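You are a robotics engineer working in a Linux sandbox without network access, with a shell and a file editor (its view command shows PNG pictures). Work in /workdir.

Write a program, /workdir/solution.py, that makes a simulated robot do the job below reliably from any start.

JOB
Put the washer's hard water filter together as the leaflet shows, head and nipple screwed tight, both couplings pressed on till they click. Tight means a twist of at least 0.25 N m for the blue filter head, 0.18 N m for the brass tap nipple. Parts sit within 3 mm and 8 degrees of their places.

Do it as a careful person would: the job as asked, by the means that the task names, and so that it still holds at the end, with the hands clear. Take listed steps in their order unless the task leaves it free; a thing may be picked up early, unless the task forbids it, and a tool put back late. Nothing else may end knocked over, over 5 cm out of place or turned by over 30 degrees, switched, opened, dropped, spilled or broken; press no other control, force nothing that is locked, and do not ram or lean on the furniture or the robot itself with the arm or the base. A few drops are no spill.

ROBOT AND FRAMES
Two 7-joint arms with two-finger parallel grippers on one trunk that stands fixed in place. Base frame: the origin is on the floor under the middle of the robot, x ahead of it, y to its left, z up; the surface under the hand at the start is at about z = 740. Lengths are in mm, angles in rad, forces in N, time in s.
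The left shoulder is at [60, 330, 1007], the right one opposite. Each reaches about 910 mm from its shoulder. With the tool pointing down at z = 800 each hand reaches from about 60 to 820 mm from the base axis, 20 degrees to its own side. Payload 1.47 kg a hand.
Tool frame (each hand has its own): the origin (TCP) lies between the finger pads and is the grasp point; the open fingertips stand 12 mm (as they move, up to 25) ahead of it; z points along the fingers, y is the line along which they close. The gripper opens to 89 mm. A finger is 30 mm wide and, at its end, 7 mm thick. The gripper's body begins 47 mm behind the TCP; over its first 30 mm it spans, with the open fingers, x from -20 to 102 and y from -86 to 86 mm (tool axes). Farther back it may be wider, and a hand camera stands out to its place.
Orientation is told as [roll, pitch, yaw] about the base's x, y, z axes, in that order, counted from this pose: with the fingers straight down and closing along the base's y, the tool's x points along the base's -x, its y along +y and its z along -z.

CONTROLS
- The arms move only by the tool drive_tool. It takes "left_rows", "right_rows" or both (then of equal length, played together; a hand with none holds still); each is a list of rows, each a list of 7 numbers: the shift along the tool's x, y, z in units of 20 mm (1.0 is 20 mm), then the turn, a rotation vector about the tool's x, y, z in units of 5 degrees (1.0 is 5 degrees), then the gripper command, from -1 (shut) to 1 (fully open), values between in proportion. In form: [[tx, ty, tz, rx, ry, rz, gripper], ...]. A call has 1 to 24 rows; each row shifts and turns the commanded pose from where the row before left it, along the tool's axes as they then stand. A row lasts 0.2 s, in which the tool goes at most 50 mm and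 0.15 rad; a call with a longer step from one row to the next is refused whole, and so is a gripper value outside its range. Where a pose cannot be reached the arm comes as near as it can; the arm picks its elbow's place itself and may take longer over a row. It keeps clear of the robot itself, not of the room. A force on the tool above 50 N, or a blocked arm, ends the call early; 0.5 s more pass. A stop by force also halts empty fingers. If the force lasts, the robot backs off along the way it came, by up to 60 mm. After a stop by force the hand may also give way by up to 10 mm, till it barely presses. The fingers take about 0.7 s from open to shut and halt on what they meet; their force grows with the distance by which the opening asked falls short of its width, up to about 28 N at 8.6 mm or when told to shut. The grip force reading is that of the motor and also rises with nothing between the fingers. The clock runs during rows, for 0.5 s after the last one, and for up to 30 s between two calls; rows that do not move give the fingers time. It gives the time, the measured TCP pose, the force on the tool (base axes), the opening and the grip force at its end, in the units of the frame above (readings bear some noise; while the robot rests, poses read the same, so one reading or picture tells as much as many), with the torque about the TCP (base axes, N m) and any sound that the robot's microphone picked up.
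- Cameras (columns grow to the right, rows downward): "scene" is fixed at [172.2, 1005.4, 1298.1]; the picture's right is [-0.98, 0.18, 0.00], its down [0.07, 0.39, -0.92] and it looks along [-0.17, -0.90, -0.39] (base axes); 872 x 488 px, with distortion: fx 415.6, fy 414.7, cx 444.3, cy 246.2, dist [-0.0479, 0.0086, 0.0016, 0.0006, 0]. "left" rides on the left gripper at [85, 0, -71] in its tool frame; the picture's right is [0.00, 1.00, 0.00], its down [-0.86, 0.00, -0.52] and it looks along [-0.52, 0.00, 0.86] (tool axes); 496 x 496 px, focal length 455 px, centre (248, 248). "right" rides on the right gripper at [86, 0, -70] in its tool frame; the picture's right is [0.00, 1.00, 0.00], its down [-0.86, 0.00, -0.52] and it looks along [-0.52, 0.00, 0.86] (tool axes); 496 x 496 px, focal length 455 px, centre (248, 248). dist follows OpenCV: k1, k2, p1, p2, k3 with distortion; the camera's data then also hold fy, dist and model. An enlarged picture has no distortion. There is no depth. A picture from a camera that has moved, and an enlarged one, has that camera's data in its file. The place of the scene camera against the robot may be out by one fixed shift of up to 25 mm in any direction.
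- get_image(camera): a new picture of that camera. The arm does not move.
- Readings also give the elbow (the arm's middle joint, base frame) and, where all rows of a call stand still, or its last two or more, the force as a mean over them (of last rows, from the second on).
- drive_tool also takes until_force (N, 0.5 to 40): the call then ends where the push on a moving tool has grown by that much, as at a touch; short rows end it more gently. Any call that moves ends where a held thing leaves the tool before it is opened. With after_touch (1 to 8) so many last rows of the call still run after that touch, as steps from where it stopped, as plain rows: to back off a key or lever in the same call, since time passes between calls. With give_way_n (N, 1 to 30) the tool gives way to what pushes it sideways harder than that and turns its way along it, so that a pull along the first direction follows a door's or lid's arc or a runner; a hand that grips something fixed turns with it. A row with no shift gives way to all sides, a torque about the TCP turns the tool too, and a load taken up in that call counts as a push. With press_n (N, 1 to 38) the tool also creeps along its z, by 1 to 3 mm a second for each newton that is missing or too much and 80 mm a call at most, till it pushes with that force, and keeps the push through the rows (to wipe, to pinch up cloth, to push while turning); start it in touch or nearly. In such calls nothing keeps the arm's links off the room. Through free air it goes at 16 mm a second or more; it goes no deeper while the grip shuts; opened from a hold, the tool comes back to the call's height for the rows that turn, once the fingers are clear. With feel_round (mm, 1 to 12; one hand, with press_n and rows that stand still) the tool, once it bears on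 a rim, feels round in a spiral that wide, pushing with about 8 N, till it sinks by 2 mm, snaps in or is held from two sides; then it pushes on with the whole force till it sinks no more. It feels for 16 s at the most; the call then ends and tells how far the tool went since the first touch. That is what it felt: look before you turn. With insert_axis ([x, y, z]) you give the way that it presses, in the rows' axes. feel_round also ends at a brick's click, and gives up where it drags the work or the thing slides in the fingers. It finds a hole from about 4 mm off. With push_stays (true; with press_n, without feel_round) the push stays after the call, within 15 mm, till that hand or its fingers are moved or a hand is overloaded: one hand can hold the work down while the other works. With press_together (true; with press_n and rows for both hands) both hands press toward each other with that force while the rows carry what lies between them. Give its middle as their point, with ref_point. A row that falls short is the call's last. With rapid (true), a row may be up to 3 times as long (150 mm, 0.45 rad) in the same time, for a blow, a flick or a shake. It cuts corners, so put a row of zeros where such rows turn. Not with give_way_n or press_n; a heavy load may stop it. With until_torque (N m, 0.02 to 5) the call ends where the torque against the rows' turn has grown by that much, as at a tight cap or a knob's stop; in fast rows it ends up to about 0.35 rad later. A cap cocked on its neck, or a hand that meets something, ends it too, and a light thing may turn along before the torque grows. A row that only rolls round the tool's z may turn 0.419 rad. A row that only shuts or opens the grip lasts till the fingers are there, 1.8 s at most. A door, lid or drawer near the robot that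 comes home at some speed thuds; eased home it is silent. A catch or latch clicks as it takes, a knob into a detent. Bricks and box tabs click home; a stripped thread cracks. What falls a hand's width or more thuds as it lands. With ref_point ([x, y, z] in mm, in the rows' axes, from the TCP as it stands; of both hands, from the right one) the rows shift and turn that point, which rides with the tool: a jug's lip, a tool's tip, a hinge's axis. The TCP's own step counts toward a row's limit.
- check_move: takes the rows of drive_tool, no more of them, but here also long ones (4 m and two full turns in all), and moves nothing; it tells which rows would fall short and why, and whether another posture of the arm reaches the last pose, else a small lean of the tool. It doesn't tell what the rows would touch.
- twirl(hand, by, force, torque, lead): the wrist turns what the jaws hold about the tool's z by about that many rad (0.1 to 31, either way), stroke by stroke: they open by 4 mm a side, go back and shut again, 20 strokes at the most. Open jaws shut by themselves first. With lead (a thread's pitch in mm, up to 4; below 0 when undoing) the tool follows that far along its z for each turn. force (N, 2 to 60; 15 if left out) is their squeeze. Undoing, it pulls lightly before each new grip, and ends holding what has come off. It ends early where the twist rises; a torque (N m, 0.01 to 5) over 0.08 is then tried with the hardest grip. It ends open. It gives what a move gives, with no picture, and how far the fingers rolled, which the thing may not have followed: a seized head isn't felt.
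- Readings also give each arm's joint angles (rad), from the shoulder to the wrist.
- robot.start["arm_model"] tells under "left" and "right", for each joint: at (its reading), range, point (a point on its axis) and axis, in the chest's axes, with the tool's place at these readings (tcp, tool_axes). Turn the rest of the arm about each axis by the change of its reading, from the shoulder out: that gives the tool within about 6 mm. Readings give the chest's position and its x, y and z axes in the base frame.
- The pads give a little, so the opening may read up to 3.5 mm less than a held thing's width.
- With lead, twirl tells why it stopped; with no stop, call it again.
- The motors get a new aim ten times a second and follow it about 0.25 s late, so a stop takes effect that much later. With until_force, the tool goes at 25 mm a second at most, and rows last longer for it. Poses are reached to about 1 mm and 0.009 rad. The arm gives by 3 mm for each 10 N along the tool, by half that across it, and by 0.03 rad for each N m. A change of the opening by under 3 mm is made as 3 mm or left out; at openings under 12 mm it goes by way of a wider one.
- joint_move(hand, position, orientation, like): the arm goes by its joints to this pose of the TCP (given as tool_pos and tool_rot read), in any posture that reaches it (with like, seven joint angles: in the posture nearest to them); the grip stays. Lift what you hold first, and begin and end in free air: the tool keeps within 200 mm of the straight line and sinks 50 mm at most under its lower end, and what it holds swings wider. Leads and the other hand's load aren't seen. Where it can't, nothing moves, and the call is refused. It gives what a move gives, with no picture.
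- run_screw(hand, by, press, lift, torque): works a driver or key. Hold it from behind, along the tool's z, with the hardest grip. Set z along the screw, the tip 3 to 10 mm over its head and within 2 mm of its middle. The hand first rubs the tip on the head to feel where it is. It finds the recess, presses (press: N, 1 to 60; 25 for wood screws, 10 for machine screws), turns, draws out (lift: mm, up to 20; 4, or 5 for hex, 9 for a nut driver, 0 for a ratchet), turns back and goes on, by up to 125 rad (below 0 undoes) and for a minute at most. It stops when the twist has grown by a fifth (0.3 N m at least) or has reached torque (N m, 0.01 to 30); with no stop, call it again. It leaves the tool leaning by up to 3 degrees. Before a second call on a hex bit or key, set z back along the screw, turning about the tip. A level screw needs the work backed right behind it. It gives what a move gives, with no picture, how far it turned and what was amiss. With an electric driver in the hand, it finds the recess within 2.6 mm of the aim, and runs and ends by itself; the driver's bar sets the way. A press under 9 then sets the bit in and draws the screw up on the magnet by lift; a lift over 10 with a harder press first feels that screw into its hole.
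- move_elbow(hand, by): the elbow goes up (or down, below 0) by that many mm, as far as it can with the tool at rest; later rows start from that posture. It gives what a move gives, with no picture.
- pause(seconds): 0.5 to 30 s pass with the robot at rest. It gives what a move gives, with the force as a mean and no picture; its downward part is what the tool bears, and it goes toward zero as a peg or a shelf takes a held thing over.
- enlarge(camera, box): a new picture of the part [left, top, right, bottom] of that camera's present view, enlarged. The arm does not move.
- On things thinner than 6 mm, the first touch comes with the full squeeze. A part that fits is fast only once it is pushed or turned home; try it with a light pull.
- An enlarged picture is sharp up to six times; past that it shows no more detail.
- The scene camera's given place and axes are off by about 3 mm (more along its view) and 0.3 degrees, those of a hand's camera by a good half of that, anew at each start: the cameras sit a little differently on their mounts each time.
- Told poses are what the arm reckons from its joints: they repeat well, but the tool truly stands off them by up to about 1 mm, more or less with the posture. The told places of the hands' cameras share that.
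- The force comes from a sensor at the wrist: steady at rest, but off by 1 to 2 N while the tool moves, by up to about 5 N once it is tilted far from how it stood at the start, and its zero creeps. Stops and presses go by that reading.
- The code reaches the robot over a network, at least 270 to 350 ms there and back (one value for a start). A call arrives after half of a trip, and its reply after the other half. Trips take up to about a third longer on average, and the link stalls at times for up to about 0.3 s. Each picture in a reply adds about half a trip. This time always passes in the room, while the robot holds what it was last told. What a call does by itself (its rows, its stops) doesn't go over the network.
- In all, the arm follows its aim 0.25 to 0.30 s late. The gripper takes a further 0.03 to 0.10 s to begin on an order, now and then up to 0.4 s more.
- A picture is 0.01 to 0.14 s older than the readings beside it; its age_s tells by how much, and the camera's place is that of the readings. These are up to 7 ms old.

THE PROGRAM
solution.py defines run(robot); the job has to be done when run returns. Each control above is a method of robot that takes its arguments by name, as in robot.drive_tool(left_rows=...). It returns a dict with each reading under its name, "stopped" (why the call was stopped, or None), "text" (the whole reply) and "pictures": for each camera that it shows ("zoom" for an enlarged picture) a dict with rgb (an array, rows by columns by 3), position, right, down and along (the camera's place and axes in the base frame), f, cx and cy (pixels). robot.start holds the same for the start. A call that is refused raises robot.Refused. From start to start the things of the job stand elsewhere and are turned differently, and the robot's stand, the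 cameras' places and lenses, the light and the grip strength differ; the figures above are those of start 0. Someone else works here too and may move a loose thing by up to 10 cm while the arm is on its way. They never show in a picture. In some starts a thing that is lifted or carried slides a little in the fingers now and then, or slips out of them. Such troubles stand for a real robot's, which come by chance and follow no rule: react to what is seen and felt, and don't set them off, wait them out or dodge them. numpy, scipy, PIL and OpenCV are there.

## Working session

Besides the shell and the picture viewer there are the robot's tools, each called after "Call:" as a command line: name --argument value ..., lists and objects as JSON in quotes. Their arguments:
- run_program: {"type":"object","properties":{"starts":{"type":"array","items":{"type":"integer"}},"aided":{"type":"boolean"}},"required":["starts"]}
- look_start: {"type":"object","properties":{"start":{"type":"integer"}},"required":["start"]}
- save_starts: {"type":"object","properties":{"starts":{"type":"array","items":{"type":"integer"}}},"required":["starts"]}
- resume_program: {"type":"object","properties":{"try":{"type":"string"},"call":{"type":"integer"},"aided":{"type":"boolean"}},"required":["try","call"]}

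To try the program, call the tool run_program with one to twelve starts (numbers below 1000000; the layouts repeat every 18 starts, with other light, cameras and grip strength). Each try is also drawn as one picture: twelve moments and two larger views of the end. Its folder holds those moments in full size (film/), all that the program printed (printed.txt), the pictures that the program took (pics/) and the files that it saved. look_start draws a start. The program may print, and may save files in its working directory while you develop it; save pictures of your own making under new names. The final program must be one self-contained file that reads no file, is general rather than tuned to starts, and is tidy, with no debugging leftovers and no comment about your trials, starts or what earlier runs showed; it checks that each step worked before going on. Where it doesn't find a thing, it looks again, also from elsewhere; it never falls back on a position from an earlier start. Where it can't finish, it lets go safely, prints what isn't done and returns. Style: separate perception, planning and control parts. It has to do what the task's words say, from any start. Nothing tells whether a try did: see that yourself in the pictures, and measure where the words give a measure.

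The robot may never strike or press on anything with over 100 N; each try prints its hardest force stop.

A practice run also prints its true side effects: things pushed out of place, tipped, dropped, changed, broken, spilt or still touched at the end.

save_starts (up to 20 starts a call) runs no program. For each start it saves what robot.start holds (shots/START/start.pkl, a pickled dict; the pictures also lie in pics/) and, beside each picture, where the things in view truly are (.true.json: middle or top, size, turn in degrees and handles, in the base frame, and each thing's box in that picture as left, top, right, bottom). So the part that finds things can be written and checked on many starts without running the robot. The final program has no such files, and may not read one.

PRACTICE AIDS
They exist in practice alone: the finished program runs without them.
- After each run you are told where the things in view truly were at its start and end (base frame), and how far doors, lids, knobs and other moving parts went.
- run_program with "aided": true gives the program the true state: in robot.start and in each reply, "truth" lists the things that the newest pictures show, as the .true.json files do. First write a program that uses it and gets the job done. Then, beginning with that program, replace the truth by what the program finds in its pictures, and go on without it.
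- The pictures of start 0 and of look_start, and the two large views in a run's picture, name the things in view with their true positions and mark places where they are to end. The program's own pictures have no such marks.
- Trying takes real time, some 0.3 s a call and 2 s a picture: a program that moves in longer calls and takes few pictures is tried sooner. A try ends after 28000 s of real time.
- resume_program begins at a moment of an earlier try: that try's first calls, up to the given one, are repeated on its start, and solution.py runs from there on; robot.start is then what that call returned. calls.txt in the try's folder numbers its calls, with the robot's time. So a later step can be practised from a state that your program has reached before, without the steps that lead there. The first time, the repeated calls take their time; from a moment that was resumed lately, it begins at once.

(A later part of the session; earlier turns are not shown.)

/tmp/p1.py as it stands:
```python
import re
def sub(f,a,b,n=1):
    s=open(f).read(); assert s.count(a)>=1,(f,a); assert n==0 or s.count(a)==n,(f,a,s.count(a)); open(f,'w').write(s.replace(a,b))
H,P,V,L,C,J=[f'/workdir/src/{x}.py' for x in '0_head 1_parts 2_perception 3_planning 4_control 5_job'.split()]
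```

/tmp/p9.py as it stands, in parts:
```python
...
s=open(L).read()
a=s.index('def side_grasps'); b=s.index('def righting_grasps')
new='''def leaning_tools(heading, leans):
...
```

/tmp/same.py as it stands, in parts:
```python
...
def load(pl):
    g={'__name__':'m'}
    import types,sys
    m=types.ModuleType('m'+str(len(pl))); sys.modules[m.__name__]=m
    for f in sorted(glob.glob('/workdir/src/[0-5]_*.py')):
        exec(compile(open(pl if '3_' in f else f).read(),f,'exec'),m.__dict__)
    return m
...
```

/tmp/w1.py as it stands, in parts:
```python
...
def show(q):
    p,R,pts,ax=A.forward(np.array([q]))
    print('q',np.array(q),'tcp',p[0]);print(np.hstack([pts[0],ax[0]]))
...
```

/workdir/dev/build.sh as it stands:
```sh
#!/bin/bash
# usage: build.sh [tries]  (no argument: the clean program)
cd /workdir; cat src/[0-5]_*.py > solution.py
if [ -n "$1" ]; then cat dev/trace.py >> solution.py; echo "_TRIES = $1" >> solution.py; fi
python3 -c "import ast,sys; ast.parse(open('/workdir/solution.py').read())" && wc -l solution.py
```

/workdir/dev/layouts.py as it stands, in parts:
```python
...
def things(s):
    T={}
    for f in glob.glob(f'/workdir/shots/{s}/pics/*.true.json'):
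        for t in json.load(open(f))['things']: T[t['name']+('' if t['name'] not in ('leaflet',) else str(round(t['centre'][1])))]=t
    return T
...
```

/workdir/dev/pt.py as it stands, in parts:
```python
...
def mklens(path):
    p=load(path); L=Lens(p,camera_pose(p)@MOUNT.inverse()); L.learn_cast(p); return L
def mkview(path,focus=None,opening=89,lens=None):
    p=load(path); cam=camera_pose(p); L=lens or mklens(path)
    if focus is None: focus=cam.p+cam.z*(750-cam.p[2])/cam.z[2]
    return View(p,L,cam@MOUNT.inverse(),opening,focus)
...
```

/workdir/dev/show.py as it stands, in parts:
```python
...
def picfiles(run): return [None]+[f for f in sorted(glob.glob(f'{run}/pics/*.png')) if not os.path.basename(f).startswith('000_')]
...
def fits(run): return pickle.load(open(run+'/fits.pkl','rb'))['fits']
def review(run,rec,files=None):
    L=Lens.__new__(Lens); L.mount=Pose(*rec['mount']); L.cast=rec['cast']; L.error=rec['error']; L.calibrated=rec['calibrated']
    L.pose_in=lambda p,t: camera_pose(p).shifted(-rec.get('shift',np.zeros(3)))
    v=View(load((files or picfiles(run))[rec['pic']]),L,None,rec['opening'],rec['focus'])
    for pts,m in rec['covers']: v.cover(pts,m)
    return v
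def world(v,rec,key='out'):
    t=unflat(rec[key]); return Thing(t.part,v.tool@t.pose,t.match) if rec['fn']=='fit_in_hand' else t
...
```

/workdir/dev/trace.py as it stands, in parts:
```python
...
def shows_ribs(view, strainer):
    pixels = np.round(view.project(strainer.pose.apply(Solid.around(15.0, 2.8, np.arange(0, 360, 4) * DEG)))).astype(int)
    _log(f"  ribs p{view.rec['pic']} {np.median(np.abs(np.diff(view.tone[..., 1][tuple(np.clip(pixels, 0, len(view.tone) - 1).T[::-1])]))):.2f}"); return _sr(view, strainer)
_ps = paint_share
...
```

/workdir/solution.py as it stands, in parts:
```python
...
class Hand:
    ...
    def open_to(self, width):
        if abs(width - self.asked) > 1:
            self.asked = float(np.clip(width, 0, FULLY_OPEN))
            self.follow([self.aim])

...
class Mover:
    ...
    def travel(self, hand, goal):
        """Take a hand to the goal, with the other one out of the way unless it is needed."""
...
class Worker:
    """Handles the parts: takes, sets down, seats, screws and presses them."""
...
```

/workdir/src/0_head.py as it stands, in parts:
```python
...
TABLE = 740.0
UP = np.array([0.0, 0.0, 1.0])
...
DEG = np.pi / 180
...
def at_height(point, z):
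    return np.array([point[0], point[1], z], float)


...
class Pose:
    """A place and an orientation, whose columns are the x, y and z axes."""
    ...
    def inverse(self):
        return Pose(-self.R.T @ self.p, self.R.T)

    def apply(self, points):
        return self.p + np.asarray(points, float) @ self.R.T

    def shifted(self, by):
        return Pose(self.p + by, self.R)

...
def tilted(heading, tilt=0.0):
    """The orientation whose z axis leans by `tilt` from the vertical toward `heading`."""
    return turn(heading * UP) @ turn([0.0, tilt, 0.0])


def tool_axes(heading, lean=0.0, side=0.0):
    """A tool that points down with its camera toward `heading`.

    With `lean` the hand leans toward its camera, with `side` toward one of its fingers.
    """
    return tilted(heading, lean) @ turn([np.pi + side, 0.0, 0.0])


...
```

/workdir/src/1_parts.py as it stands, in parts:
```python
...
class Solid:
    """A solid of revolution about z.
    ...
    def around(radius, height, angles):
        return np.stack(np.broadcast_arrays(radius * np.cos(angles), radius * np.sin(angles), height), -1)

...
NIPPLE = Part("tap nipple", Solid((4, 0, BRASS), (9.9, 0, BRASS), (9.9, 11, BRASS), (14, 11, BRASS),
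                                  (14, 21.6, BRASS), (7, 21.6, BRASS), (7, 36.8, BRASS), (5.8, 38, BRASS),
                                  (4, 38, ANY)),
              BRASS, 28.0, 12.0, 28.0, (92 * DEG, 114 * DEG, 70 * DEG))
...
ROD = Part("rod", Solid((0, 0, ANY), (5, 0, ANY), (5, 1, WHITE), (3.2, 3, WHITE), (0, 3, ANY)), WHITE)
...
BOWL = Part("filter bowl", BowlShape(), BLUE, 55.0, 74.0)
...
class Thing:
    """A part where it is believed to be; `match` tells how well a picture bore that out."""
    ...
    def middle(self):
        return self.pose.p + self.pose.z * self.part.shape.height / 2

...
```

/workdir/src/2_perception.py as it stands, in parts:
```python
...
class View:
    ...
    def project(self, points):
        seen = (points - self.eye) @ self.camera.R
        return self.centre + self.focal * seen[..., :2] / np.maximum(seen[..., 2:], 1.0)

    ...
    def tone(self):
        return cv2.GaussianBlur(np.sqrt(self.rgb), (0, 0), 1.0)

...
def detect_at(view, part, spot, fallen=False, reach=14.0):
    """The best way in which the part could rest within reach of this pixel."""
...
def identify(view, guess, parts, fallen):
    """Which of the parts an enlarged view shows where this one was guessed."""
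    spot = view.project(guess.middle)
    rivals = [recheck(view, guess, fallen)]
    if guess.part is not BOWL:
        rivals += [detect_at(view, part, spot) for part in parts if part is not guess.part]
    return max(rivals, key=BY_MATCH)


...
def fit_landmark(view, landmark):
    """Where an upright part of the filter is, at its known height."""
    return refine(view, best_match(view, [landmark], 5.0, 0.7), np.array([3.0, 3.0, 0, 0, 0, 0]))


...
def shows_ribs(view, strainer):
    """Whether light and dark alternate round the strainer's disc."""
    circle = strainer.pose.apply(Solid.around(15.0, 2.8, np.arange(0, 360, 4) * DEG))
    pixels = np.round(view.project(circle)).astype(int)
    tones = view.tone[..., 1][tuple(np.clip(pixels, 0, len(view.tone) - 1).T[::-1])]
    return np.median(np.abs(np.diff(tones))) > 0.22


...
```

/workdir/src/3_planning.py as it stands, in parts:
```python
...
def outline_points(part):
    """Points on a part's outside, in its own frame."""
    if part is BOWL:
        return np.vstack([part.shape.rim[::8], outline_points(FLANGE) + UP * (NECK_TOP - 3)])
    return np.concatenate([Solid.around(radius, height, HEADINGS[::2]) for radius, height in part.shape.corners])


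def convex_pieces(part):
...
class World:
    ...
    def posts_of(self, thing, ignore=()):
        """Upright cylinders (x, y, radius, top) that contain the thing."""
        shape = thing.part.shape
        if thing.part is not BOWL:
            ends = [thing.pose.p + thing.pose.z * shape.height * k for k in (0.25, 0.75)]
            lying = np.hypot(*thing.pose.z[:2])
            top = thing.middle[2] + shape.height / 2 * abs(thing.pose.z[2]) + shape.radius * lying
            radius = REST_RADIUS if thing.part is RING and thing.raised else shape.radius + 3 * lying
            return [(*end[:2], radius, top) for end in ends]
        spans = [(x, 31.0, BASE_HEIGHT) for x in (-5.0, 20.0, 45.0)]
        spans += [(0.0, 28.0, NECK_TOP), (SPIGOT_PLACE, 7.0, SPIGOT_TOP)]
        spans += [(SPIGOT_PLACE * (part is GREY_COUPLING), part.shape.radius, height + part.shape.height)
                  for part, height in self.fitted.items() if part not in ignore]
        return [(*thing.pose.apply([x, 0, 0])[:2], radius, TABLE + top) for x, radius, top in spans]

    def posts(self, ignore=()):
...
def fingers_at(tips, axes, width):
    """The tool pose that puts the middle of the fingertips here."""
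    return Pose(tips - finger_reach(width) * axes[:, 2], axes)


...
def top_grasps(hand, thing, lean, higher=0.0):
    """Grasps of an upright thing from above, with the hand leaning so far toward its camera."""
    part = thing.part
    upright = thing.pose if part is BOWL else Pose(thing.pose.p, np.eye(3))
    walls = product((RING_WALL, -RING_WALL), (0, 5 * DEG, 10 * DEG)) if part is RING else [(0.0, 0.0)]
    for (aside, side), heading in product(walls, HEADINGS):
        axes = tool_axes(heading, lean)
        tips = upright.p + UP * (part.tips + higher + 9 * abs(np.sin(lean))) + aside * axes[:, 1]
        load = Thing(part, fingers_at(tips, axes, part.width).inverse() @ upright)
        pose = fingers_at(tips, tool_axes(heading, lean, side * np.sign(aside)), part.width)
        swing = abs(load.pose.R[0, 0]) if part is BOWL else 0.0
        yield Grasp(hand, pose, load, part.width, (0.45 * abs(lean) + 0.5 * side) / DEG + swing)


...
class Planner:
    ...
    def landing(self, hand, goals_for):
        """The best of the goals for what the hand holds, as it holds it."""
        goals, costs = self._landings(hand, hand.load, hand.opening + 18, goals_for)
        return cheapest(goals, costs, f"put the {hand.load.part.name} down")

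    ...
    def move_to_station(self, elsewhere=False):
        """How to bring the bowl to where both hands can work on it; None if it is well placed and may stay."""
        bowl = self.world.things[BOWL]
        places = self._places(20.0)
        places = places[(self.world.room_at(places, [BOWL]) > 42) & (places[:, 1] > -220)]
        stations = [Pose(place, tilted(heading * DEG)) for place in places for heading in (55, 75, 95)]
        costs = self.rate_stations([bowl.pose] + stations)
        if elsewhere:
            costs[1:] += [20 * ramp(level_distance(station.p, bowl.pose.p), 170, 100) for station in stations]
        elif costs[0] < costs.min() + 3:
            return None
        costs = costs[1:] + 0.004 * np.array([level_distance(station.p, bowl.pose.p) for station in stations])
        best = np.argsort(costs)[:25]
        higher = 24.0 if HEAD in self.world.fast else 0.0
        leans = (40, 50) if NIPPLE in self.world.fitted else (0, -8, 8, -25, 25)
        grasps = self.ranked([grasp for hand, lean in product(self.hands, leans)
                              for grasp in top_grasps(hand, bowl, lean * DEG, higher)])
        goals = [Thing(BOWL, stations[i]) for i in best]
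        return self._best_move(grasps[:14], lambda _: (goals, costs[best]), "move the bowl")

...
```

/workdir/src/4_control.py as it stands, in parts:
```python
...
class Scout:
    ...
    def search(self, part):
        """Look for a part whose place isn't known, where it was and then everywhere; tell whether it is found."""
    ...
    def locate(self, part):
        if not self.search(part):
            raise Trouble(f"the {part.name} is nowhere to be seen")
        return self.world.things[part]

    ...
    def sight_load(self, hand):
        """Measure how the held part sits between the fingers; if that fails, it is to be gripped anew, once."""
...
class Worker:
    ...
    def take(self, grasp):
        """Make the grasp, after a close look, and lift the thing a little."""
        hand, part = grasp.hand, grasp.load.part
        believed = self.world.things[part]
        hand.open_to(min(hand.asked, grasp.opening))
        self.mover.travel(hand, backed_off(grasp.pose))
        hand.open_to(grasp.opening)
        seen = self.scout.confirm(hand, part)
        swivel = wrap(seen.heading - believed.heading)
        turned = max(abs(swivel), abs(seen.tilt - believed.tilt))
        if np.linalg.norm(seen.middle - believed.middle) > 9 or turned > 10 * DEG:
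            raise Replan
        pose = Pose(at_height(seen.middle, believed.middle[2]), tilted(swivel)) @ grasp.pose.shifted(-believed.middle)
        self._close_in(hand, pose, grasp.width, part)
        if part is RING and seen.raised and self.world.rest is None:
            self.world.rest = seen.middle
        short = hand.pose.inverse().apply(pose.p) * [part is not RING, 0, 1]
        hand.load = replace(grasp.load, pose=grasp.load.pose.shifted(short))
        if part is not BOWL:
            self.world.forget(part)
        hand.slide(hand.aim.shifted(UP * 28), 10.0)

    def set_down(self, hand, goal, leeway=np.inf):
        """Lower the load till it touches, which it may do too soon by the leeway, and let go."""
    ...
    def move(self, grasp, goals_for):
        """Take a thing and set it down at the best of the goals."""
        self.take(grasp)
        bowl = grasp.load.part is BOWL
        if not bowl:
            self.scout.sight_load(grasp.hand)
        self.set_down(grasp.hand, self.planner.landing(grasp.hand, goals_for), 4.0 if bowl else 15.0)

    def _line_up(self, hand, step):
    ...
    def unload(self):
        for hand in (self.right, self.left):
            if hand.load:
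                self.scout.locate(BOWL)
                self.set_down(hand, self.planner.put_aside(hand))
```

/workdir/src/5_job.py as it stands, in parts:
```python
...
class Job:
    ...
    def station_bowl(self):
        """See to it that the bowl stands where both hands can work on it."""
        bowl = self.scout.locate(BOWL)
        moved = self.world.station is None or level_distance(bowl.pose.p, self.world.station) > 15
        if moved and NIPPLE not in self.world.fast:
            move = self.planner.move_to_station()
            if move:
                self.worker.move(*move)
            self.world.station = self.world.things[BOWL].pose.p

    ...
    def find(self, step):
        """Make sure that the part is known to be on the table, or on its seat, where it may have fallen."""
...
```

```bash
cd /workdir; cat > /tmp/p12.py <<'E'
exec(open('/tmp/p1.py').read())
sub(L,'''        return [(*thing.pose.apply([x, 0, 0])[:2], radius, TABLE + top) for x, radius, top in spans]
''','''        tops = thing.pose.apply([(x, 0.0, top) for x, _, top in spans])
        return [(x, y, span[1], top) for (x, y, top), span in zip(tops, spans)]
''')
sub(L,'''    upright = thing.pose if part is BOWL else Pose(thing.pose.p, np.eye(3))
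''','''    upright = Pose(thing.pose.p, tilted(thing.heading if part is BOWL else 0.0))
''')
sub(L,'''        pose = fingers_at(tips, tool_axes(heading, lean, side * np.sign(aside)), part.width)
        swing = abs(load.pose.R[0, 0]) if part is BOWL else 0.0
''','''        if part is BOWL:
            pose, swing = thing.pose @ load.pose.inverse(), abs(load.pose.R[0, 0])
        else:
            pose, swing = fingers_at(tips, tool_axes(heading, lean, side * np.sign(aside)), part.width), 0.0
''')
sub(L,'''        elif costs[0] < costs.min() + 3:
''','''        elif costs[0] < costs.min() + 3 and not bowl.propped:
''')
sub(C,'''        pose = Pose(at_height(seen.middle, believed.middle[2]), tilted(swivel)) @ grasp.pose.shifted(-believed.middle)
''','''        middle = at_height(seen.middle, believed.middle[2])
        pose = Pose(middle, tilted(swivel)) @ grasp.pose.shifted(-believed.middle)
        if part is BOWL:
            pose = seen.pose @ grasp.load.pose.inverse()
''')
sub(C,'''        self.take(grasp)
        bowl = grasp.load.part is BOWL
        if not bowl:
            self.scout.sight_load(grasp.hand)
        self.set_down(grasp.hand, self.planner.landing(grasp.hand, goals_for), 4.0 if bowl else 15.0)
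''','''        part = grasp.load.part
        leeway = 4.0 if part is BOWL and not self.world.things[BOWL].propped else 15.0
        self.take(grasp)
        if part is not BOWL:
            self.scout.sight_load(grasp.hand)
        self.set_down(grasp.hand, self.planner.landing(grasp.hand, goals_for), leeway)
''')
sub(J,'''        if moved and NIPPLE not in self.world.fast:
''','''        if bowl.propped or moved and NIPPLE not in self.world.fast:
''')
sub(J,'''        self.scout.locate(BOWL)
        if part not in self.world.fitted:
            self.find(step)
''','''        if self.scout.locate(BOWL).propped:
            self.station_bowl()
        if part not in self.world.fitted:
            self.find(step)
''')
E
python3 /tmp/p12.py; grep -n "def rate_stations" -A16 src/3_planning.py | head -5; cat runs/053_start301/printed.txt; ls runs/053_start301/pics/*.png | xargs -n1 basename | sed -n 20,62p | tr '\n' ' '
```

```text
526:    def rate_stations(self, bowls):
527-        """How awkward the job would be with the bowl at each of these poses."""
528-        left = self.hands[0]
529-        gone = [BOWL] + [step.part for step in LEAFLET[:4]] + [HEAD]
530-        costs = self.rate_landings(left, [self.hold_pose(bowl) for bowl in bowls], HOLD_OPENING, gone)
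Trying again: the filter bowl has slipped.
Trying again: the steel strainer is not on its seat.
Trying again: the steel strainer is not where it was.
Trying again: the tap nipple has slipped.
The filter is put together.
028_zoom.png 030_zoom.png 034_right.png 035_zoom.png 036_zoom.png 039_right.png 043_zoom.png 056_right.png 057_zoom.png 061_zoom.png 076_zoom.png 077_zoom.png 080_zoom.png 082_zoom.png 085_zoom.png 089_zoom.png 090_zoom.png 092_zoom.png 095_zoom.png 097_zoom.png 100_zoom.png 108_zoom.png 109_zoom.png 120_zoom.png 121_zoom.png 124_left.png 126_left.png 129_right.png 132_right.png 134_right.png 137_right.png 139_right.png 140_zoom.png 145_zoom.png 150_left.png 151_zoom.png 154_left.png 155_zoom.png 158_right.png 161_right.png 163_right.png 165_right.png 168_right.png 
```

```bash
cd /workdir; cat > /tmp/sheet.py <<'E'
import sys
from PIL import Image, ImageDraw
d='/workdir/runs/'+sys.argv[1]+'/pics/'; fs=sys.argv[3:]; n=int(sys.argv[2]); c=min(4,len(fs))
import glob
S=Image.new('RGB',(c*n,(len(fs)+c-1)//c*n))
for i,f in enumerate(fs):
    im=Image.open(glob.glob(d+f.zfill(3)+'_*.png')[0]).convert('RGB').resize((n,n)); ImageDraw.Draw(im).text((3,3),f,fill='yellow'); S.paste(im,(i%c*n,i//c*n))
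S.save('/tmp/a.png')
E
ls runs/053_start301/pics/*.png | xargs -n1 basename | sed -n 63,75p | tr '\n' ' '; python3 /tmp/sheet.py 053_start301 320 108 109 120 121 140 145 151 155
```

```text
171_left.png 175_right.png 177_right.png 181_left.png 183_zoom.png 184_zoom.png 185_zoom.png 186_zoom.png 191_zoom.png 198_zoom.png 199_zoom.png 209_zoom.png 210_zoom.png 
```

View /tmp/a.png

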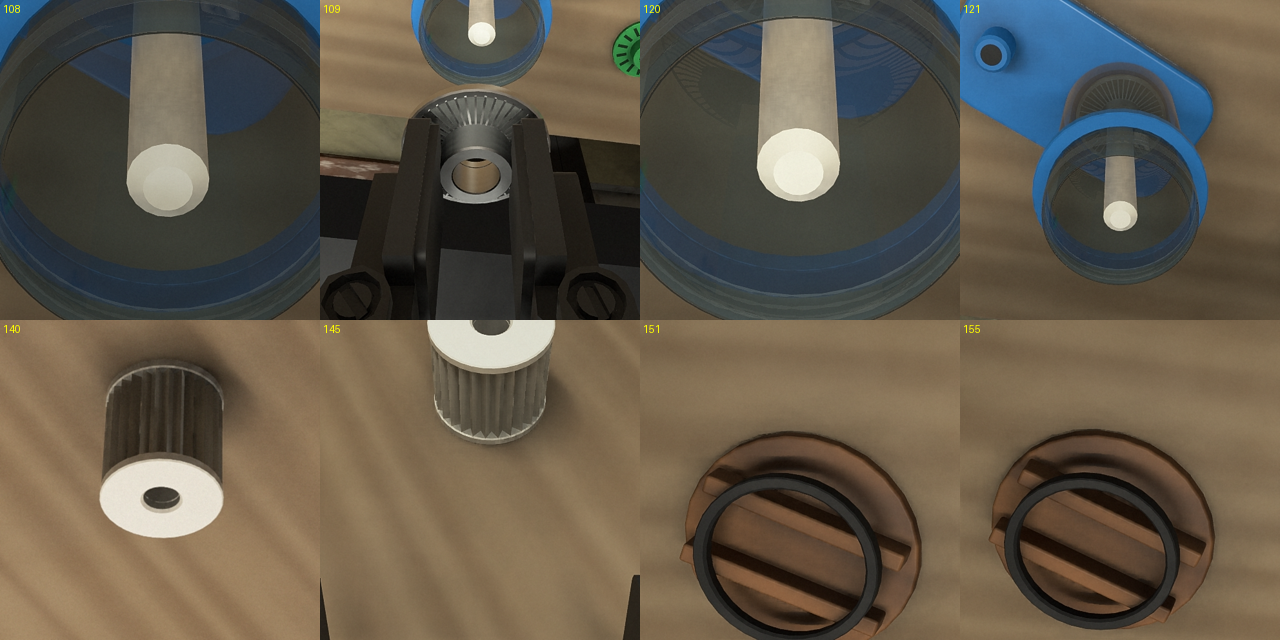

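```bash
cd /workdir; cat > /tmp/ribs.py <<'E'
__name__='x'
exec(open('/workdir/dev/show.py').read())
import re
def stats(v,origin):
    c=origin+Solid.around(15.0,2.8+12,np.arange(0,360,4)*DEG)
    px=np.round(v.project(c)).astype(int)
    t=v.tone[...,1][tuple(np.clip(px,0,len(v.tone)-1).T[::-1])]; d=np.abs(np.diff(t))
    return np.median(d),np.percentile(d,70),ndimage.median_filter(d,31,mode='wrap').max()
yes=[];no=[]
for run in sorted(glob.glob('/workdir/runs/05[01]_*'))+sorted(glob.glob('/workdir/runs/04[01]_*')):
    try: F=picfiles(run); R=fits(run)
    except Exception as e: continue
    m=re.search(r'ribs p(\d+)',open(run+'/log.txt').read())
    if not m: continue
    p=int(m[1]); r=[r for r in R if r['pic']==p-1]
    if not r: continue
    r=r[-1]; o=at_height(r['out'][1],TABLE)
    yes.append(stats(review(run,dict(r,pic=p,focus=o+UP*60),F),o))
    for q in R:
        if q['fn']=='recheck' and q['out'][0]=='filter bowl' and q['pic']<p-3 and q['out'][3]>.5: no.append(stats(review(run,q,F),q['out'][1]))
yes,no=np.array(yes),np.array(no)
print(len(yes),np.percentile(yes,[0,10,50],axis=0)); print(len(no),np.percentile(no,[50,90,100],axis=0))
d='/workdir/runs/053_start301/pics/'; L=mklens(d+'004_left.png')
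v=mkview(d+'120_zoom.png',np.array([398,120,840.]),lens=L); s=fit_landmark(v,Thing(ROD,Pose(np.array([398,120,838.8]),np.eye(3)))); print(s.match,s.pose.p)
o=at_height(s.pose.p,TABLE); print(stats(mkview(d+'121_zoom.png',o+UP*60,lens=L),o))
E
python3 /tmp/ribs.py
```

```text
48 [[0.22 0.48 0.37]
 [0.33 0.55 0.53]
 [0.57 0.87 1.01]]
132 [[0.1  0.22 0.21]
 [0.15 0.3  0.29]
 [0.18 0.37 0.39]]
0.7427505254745483 [398.34 121.35 838.8 ]
(np.float32(0.3827181), np.float32(0.5515741), np.float32(0.5117626))
```

```bash
cd /workdir; cat > /tmp/p13.py <<'E'
exec(open('/tmp/p1.py').read())
sub(V,'''    """Whether light and dark alternate round the strainer's disc."""''','''    """Whether light and dark alternate round the strainer's disc, half of which the flange may hide."""''')
sub(V,'np.median(np.abs(np.diff(tones))) > 0.22','np.percentile(np.abs(np.diff(tones)), 70) > 0.38')
sub(V,'rivals += [detect_at(view, part, spot) for part in parts if part is not guess.part]','rivals += [detect_at(view, part, spot, reach=26.0 if fallen else 14.0)\n                   for part in parts if part is not guess.part]')
E
python3 /tmp/p13.py; sed -n 50,90p dev/fake.py | cut -c1-260; for s in 302 308 304; do echo $s; grep -B3 -A3 -i "refus" runs/053_start$s/calls.txt | head -20; done
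```

```text
                    if W.room_at((t.middle+d)[None],[p])[0]>(70 if p is BOWL else 40) and min(level_distance(t.middle+d,h.arm.shoulder) for h in rob.hands)<700: W.things[p]=replace(t,pose=t.pose.shifted(d)); break
    job.scout.survey=survey
    Hand.view=lambda *a,**k:None
    job.scout.search=lambda p:True; globals()['paint_share']=lambda *a:0.; globals()['shows_paint']=globals()['shows_ribs']=lambda *a:True
    job.scout.confirm=lambda h,p:W.things[p]
    job.scout.sight_landmark=lambda h,p=None:(None,W.landmark(p))
    job.scout.sight_load=lambda h:None
    globals()['fit_height']=lambda v,t,lo,hi:replace(W.seat(t.part,W.fitted[t.part]),match=1.); globals()['fit_ring']=lambda v,t:replace(t,match=1.)
    Lens.calibrate=lambda s,x:setattr(s,'calibrated',True)
    co=getattr(Hand,'_co',Hand.close_on); Hand._co=co
    def close_on(s,w): rob.w[s.side]=w; return co(s,w)
    Hand.close_on=close_on
    tk=job.worker.take
    def take(g):
        t=W.things[g.load.part]; notes.append(f"{g.load.part.name.split()[0][:4] if g.load.part not in(HEAD,BOWL) else g.load.part.name[7:]}:{g.hand.side[0]}{angle_between(-g.pose.z,UP)/DEG:.0f}/{g.cost:.0f}"); tk(g)
    job.worker.take=take
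    job.TRIES=6; t0=time.time()
    import io,contextlib
    o=io.StringIO()
    with contextlib.redirect_stdout(o): job.run()
    b=W.things[BOWL]
    print(l,'OK ' if len(job.done)==10 else 'FAIL',f'{time.time()-t0:.0f}s jm{rob.n} st{b.pose.p[:2]}{b.heading/DEG:.0f}',' '.join(notes),'' if o.getvalue().startswith('The filter') else '\n   '+o.getvalue().replace('\n',' | '),flush=True)
    return job
if __name__=='__main__':
    for l in eval(sys.argv[1]):
        if all(n in truth(l) for n in TN): dry(l,int(sys.argv[2]) if len(sys.argv)>2 else 0,jitter=float(sys.argv[3]) if len(sys.argv)>3 else 0)
        else: print(l,'missing',[n for n in TN if n not in truth(l)])
302
308
304
```

```bash
cd /workdir; cat > /tmp/exp_drop_bowl.py <<'E'

_sd = Worker.set_down
def _drop(self, hand, goal, leeway=np.inf):
    if goal.part is BOWL and not _S.get("dropped"):
        _S["dropped"] = 1
        rng = np.random.default_rng(int(abs(hand.pose.p).sum() * 1000))
        things = [t for t in self.world.things.values() if t.part is not BOWL]
        things = [things[i] for i in rng.permutation(len(things))]
        for t in things:
            for _ in range(6):
                R = tilted(self.world.things[BOWL].heading + rng.uniform(-1, 1))
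                p = at_height(t.middle, TABLE + rng.uniform(48, 60)) - R @ [rng.uniform(-25, 65), rng.uniform(-28, 28), 0]
                try:
                    self.mover.travel(hand, Pose(p, R) @ hand.load.pose.inverse())
                except Trouble:
                    continue
                print("DROP on", t.part.name, R.T @ (t.middle - p)); self.planner.dead_ends.clear()
                hand.open_to(85)
    return _sd(self, hand, goal, leeway)
Worker.set_down = _drop
E
dev/build.sh 6; cat /tmp/exp_drop_bowl.py >> solution.py; sed -i 's/np.median(np.abs(np.diff(view.tone\[..., 1\]\[tuple(np.clip(pixels, 0, len(view.tone) - 1).T\[::-1\])\]))):.2f/np.percentile(np.abs(np.diff(view.tone[..., 1][tuple(np.clip(pixels, 0, len(view.tone) - 1).T[::-1])])), 70):.2f/' dev/trace.py; dev/build.sh 6; cat /tmp/exp_drop_bowl.py >> solution.py; grep -c ", 70):.2f" solution.py
```

```text
2533 solution.py
2533 solution.py
1
```

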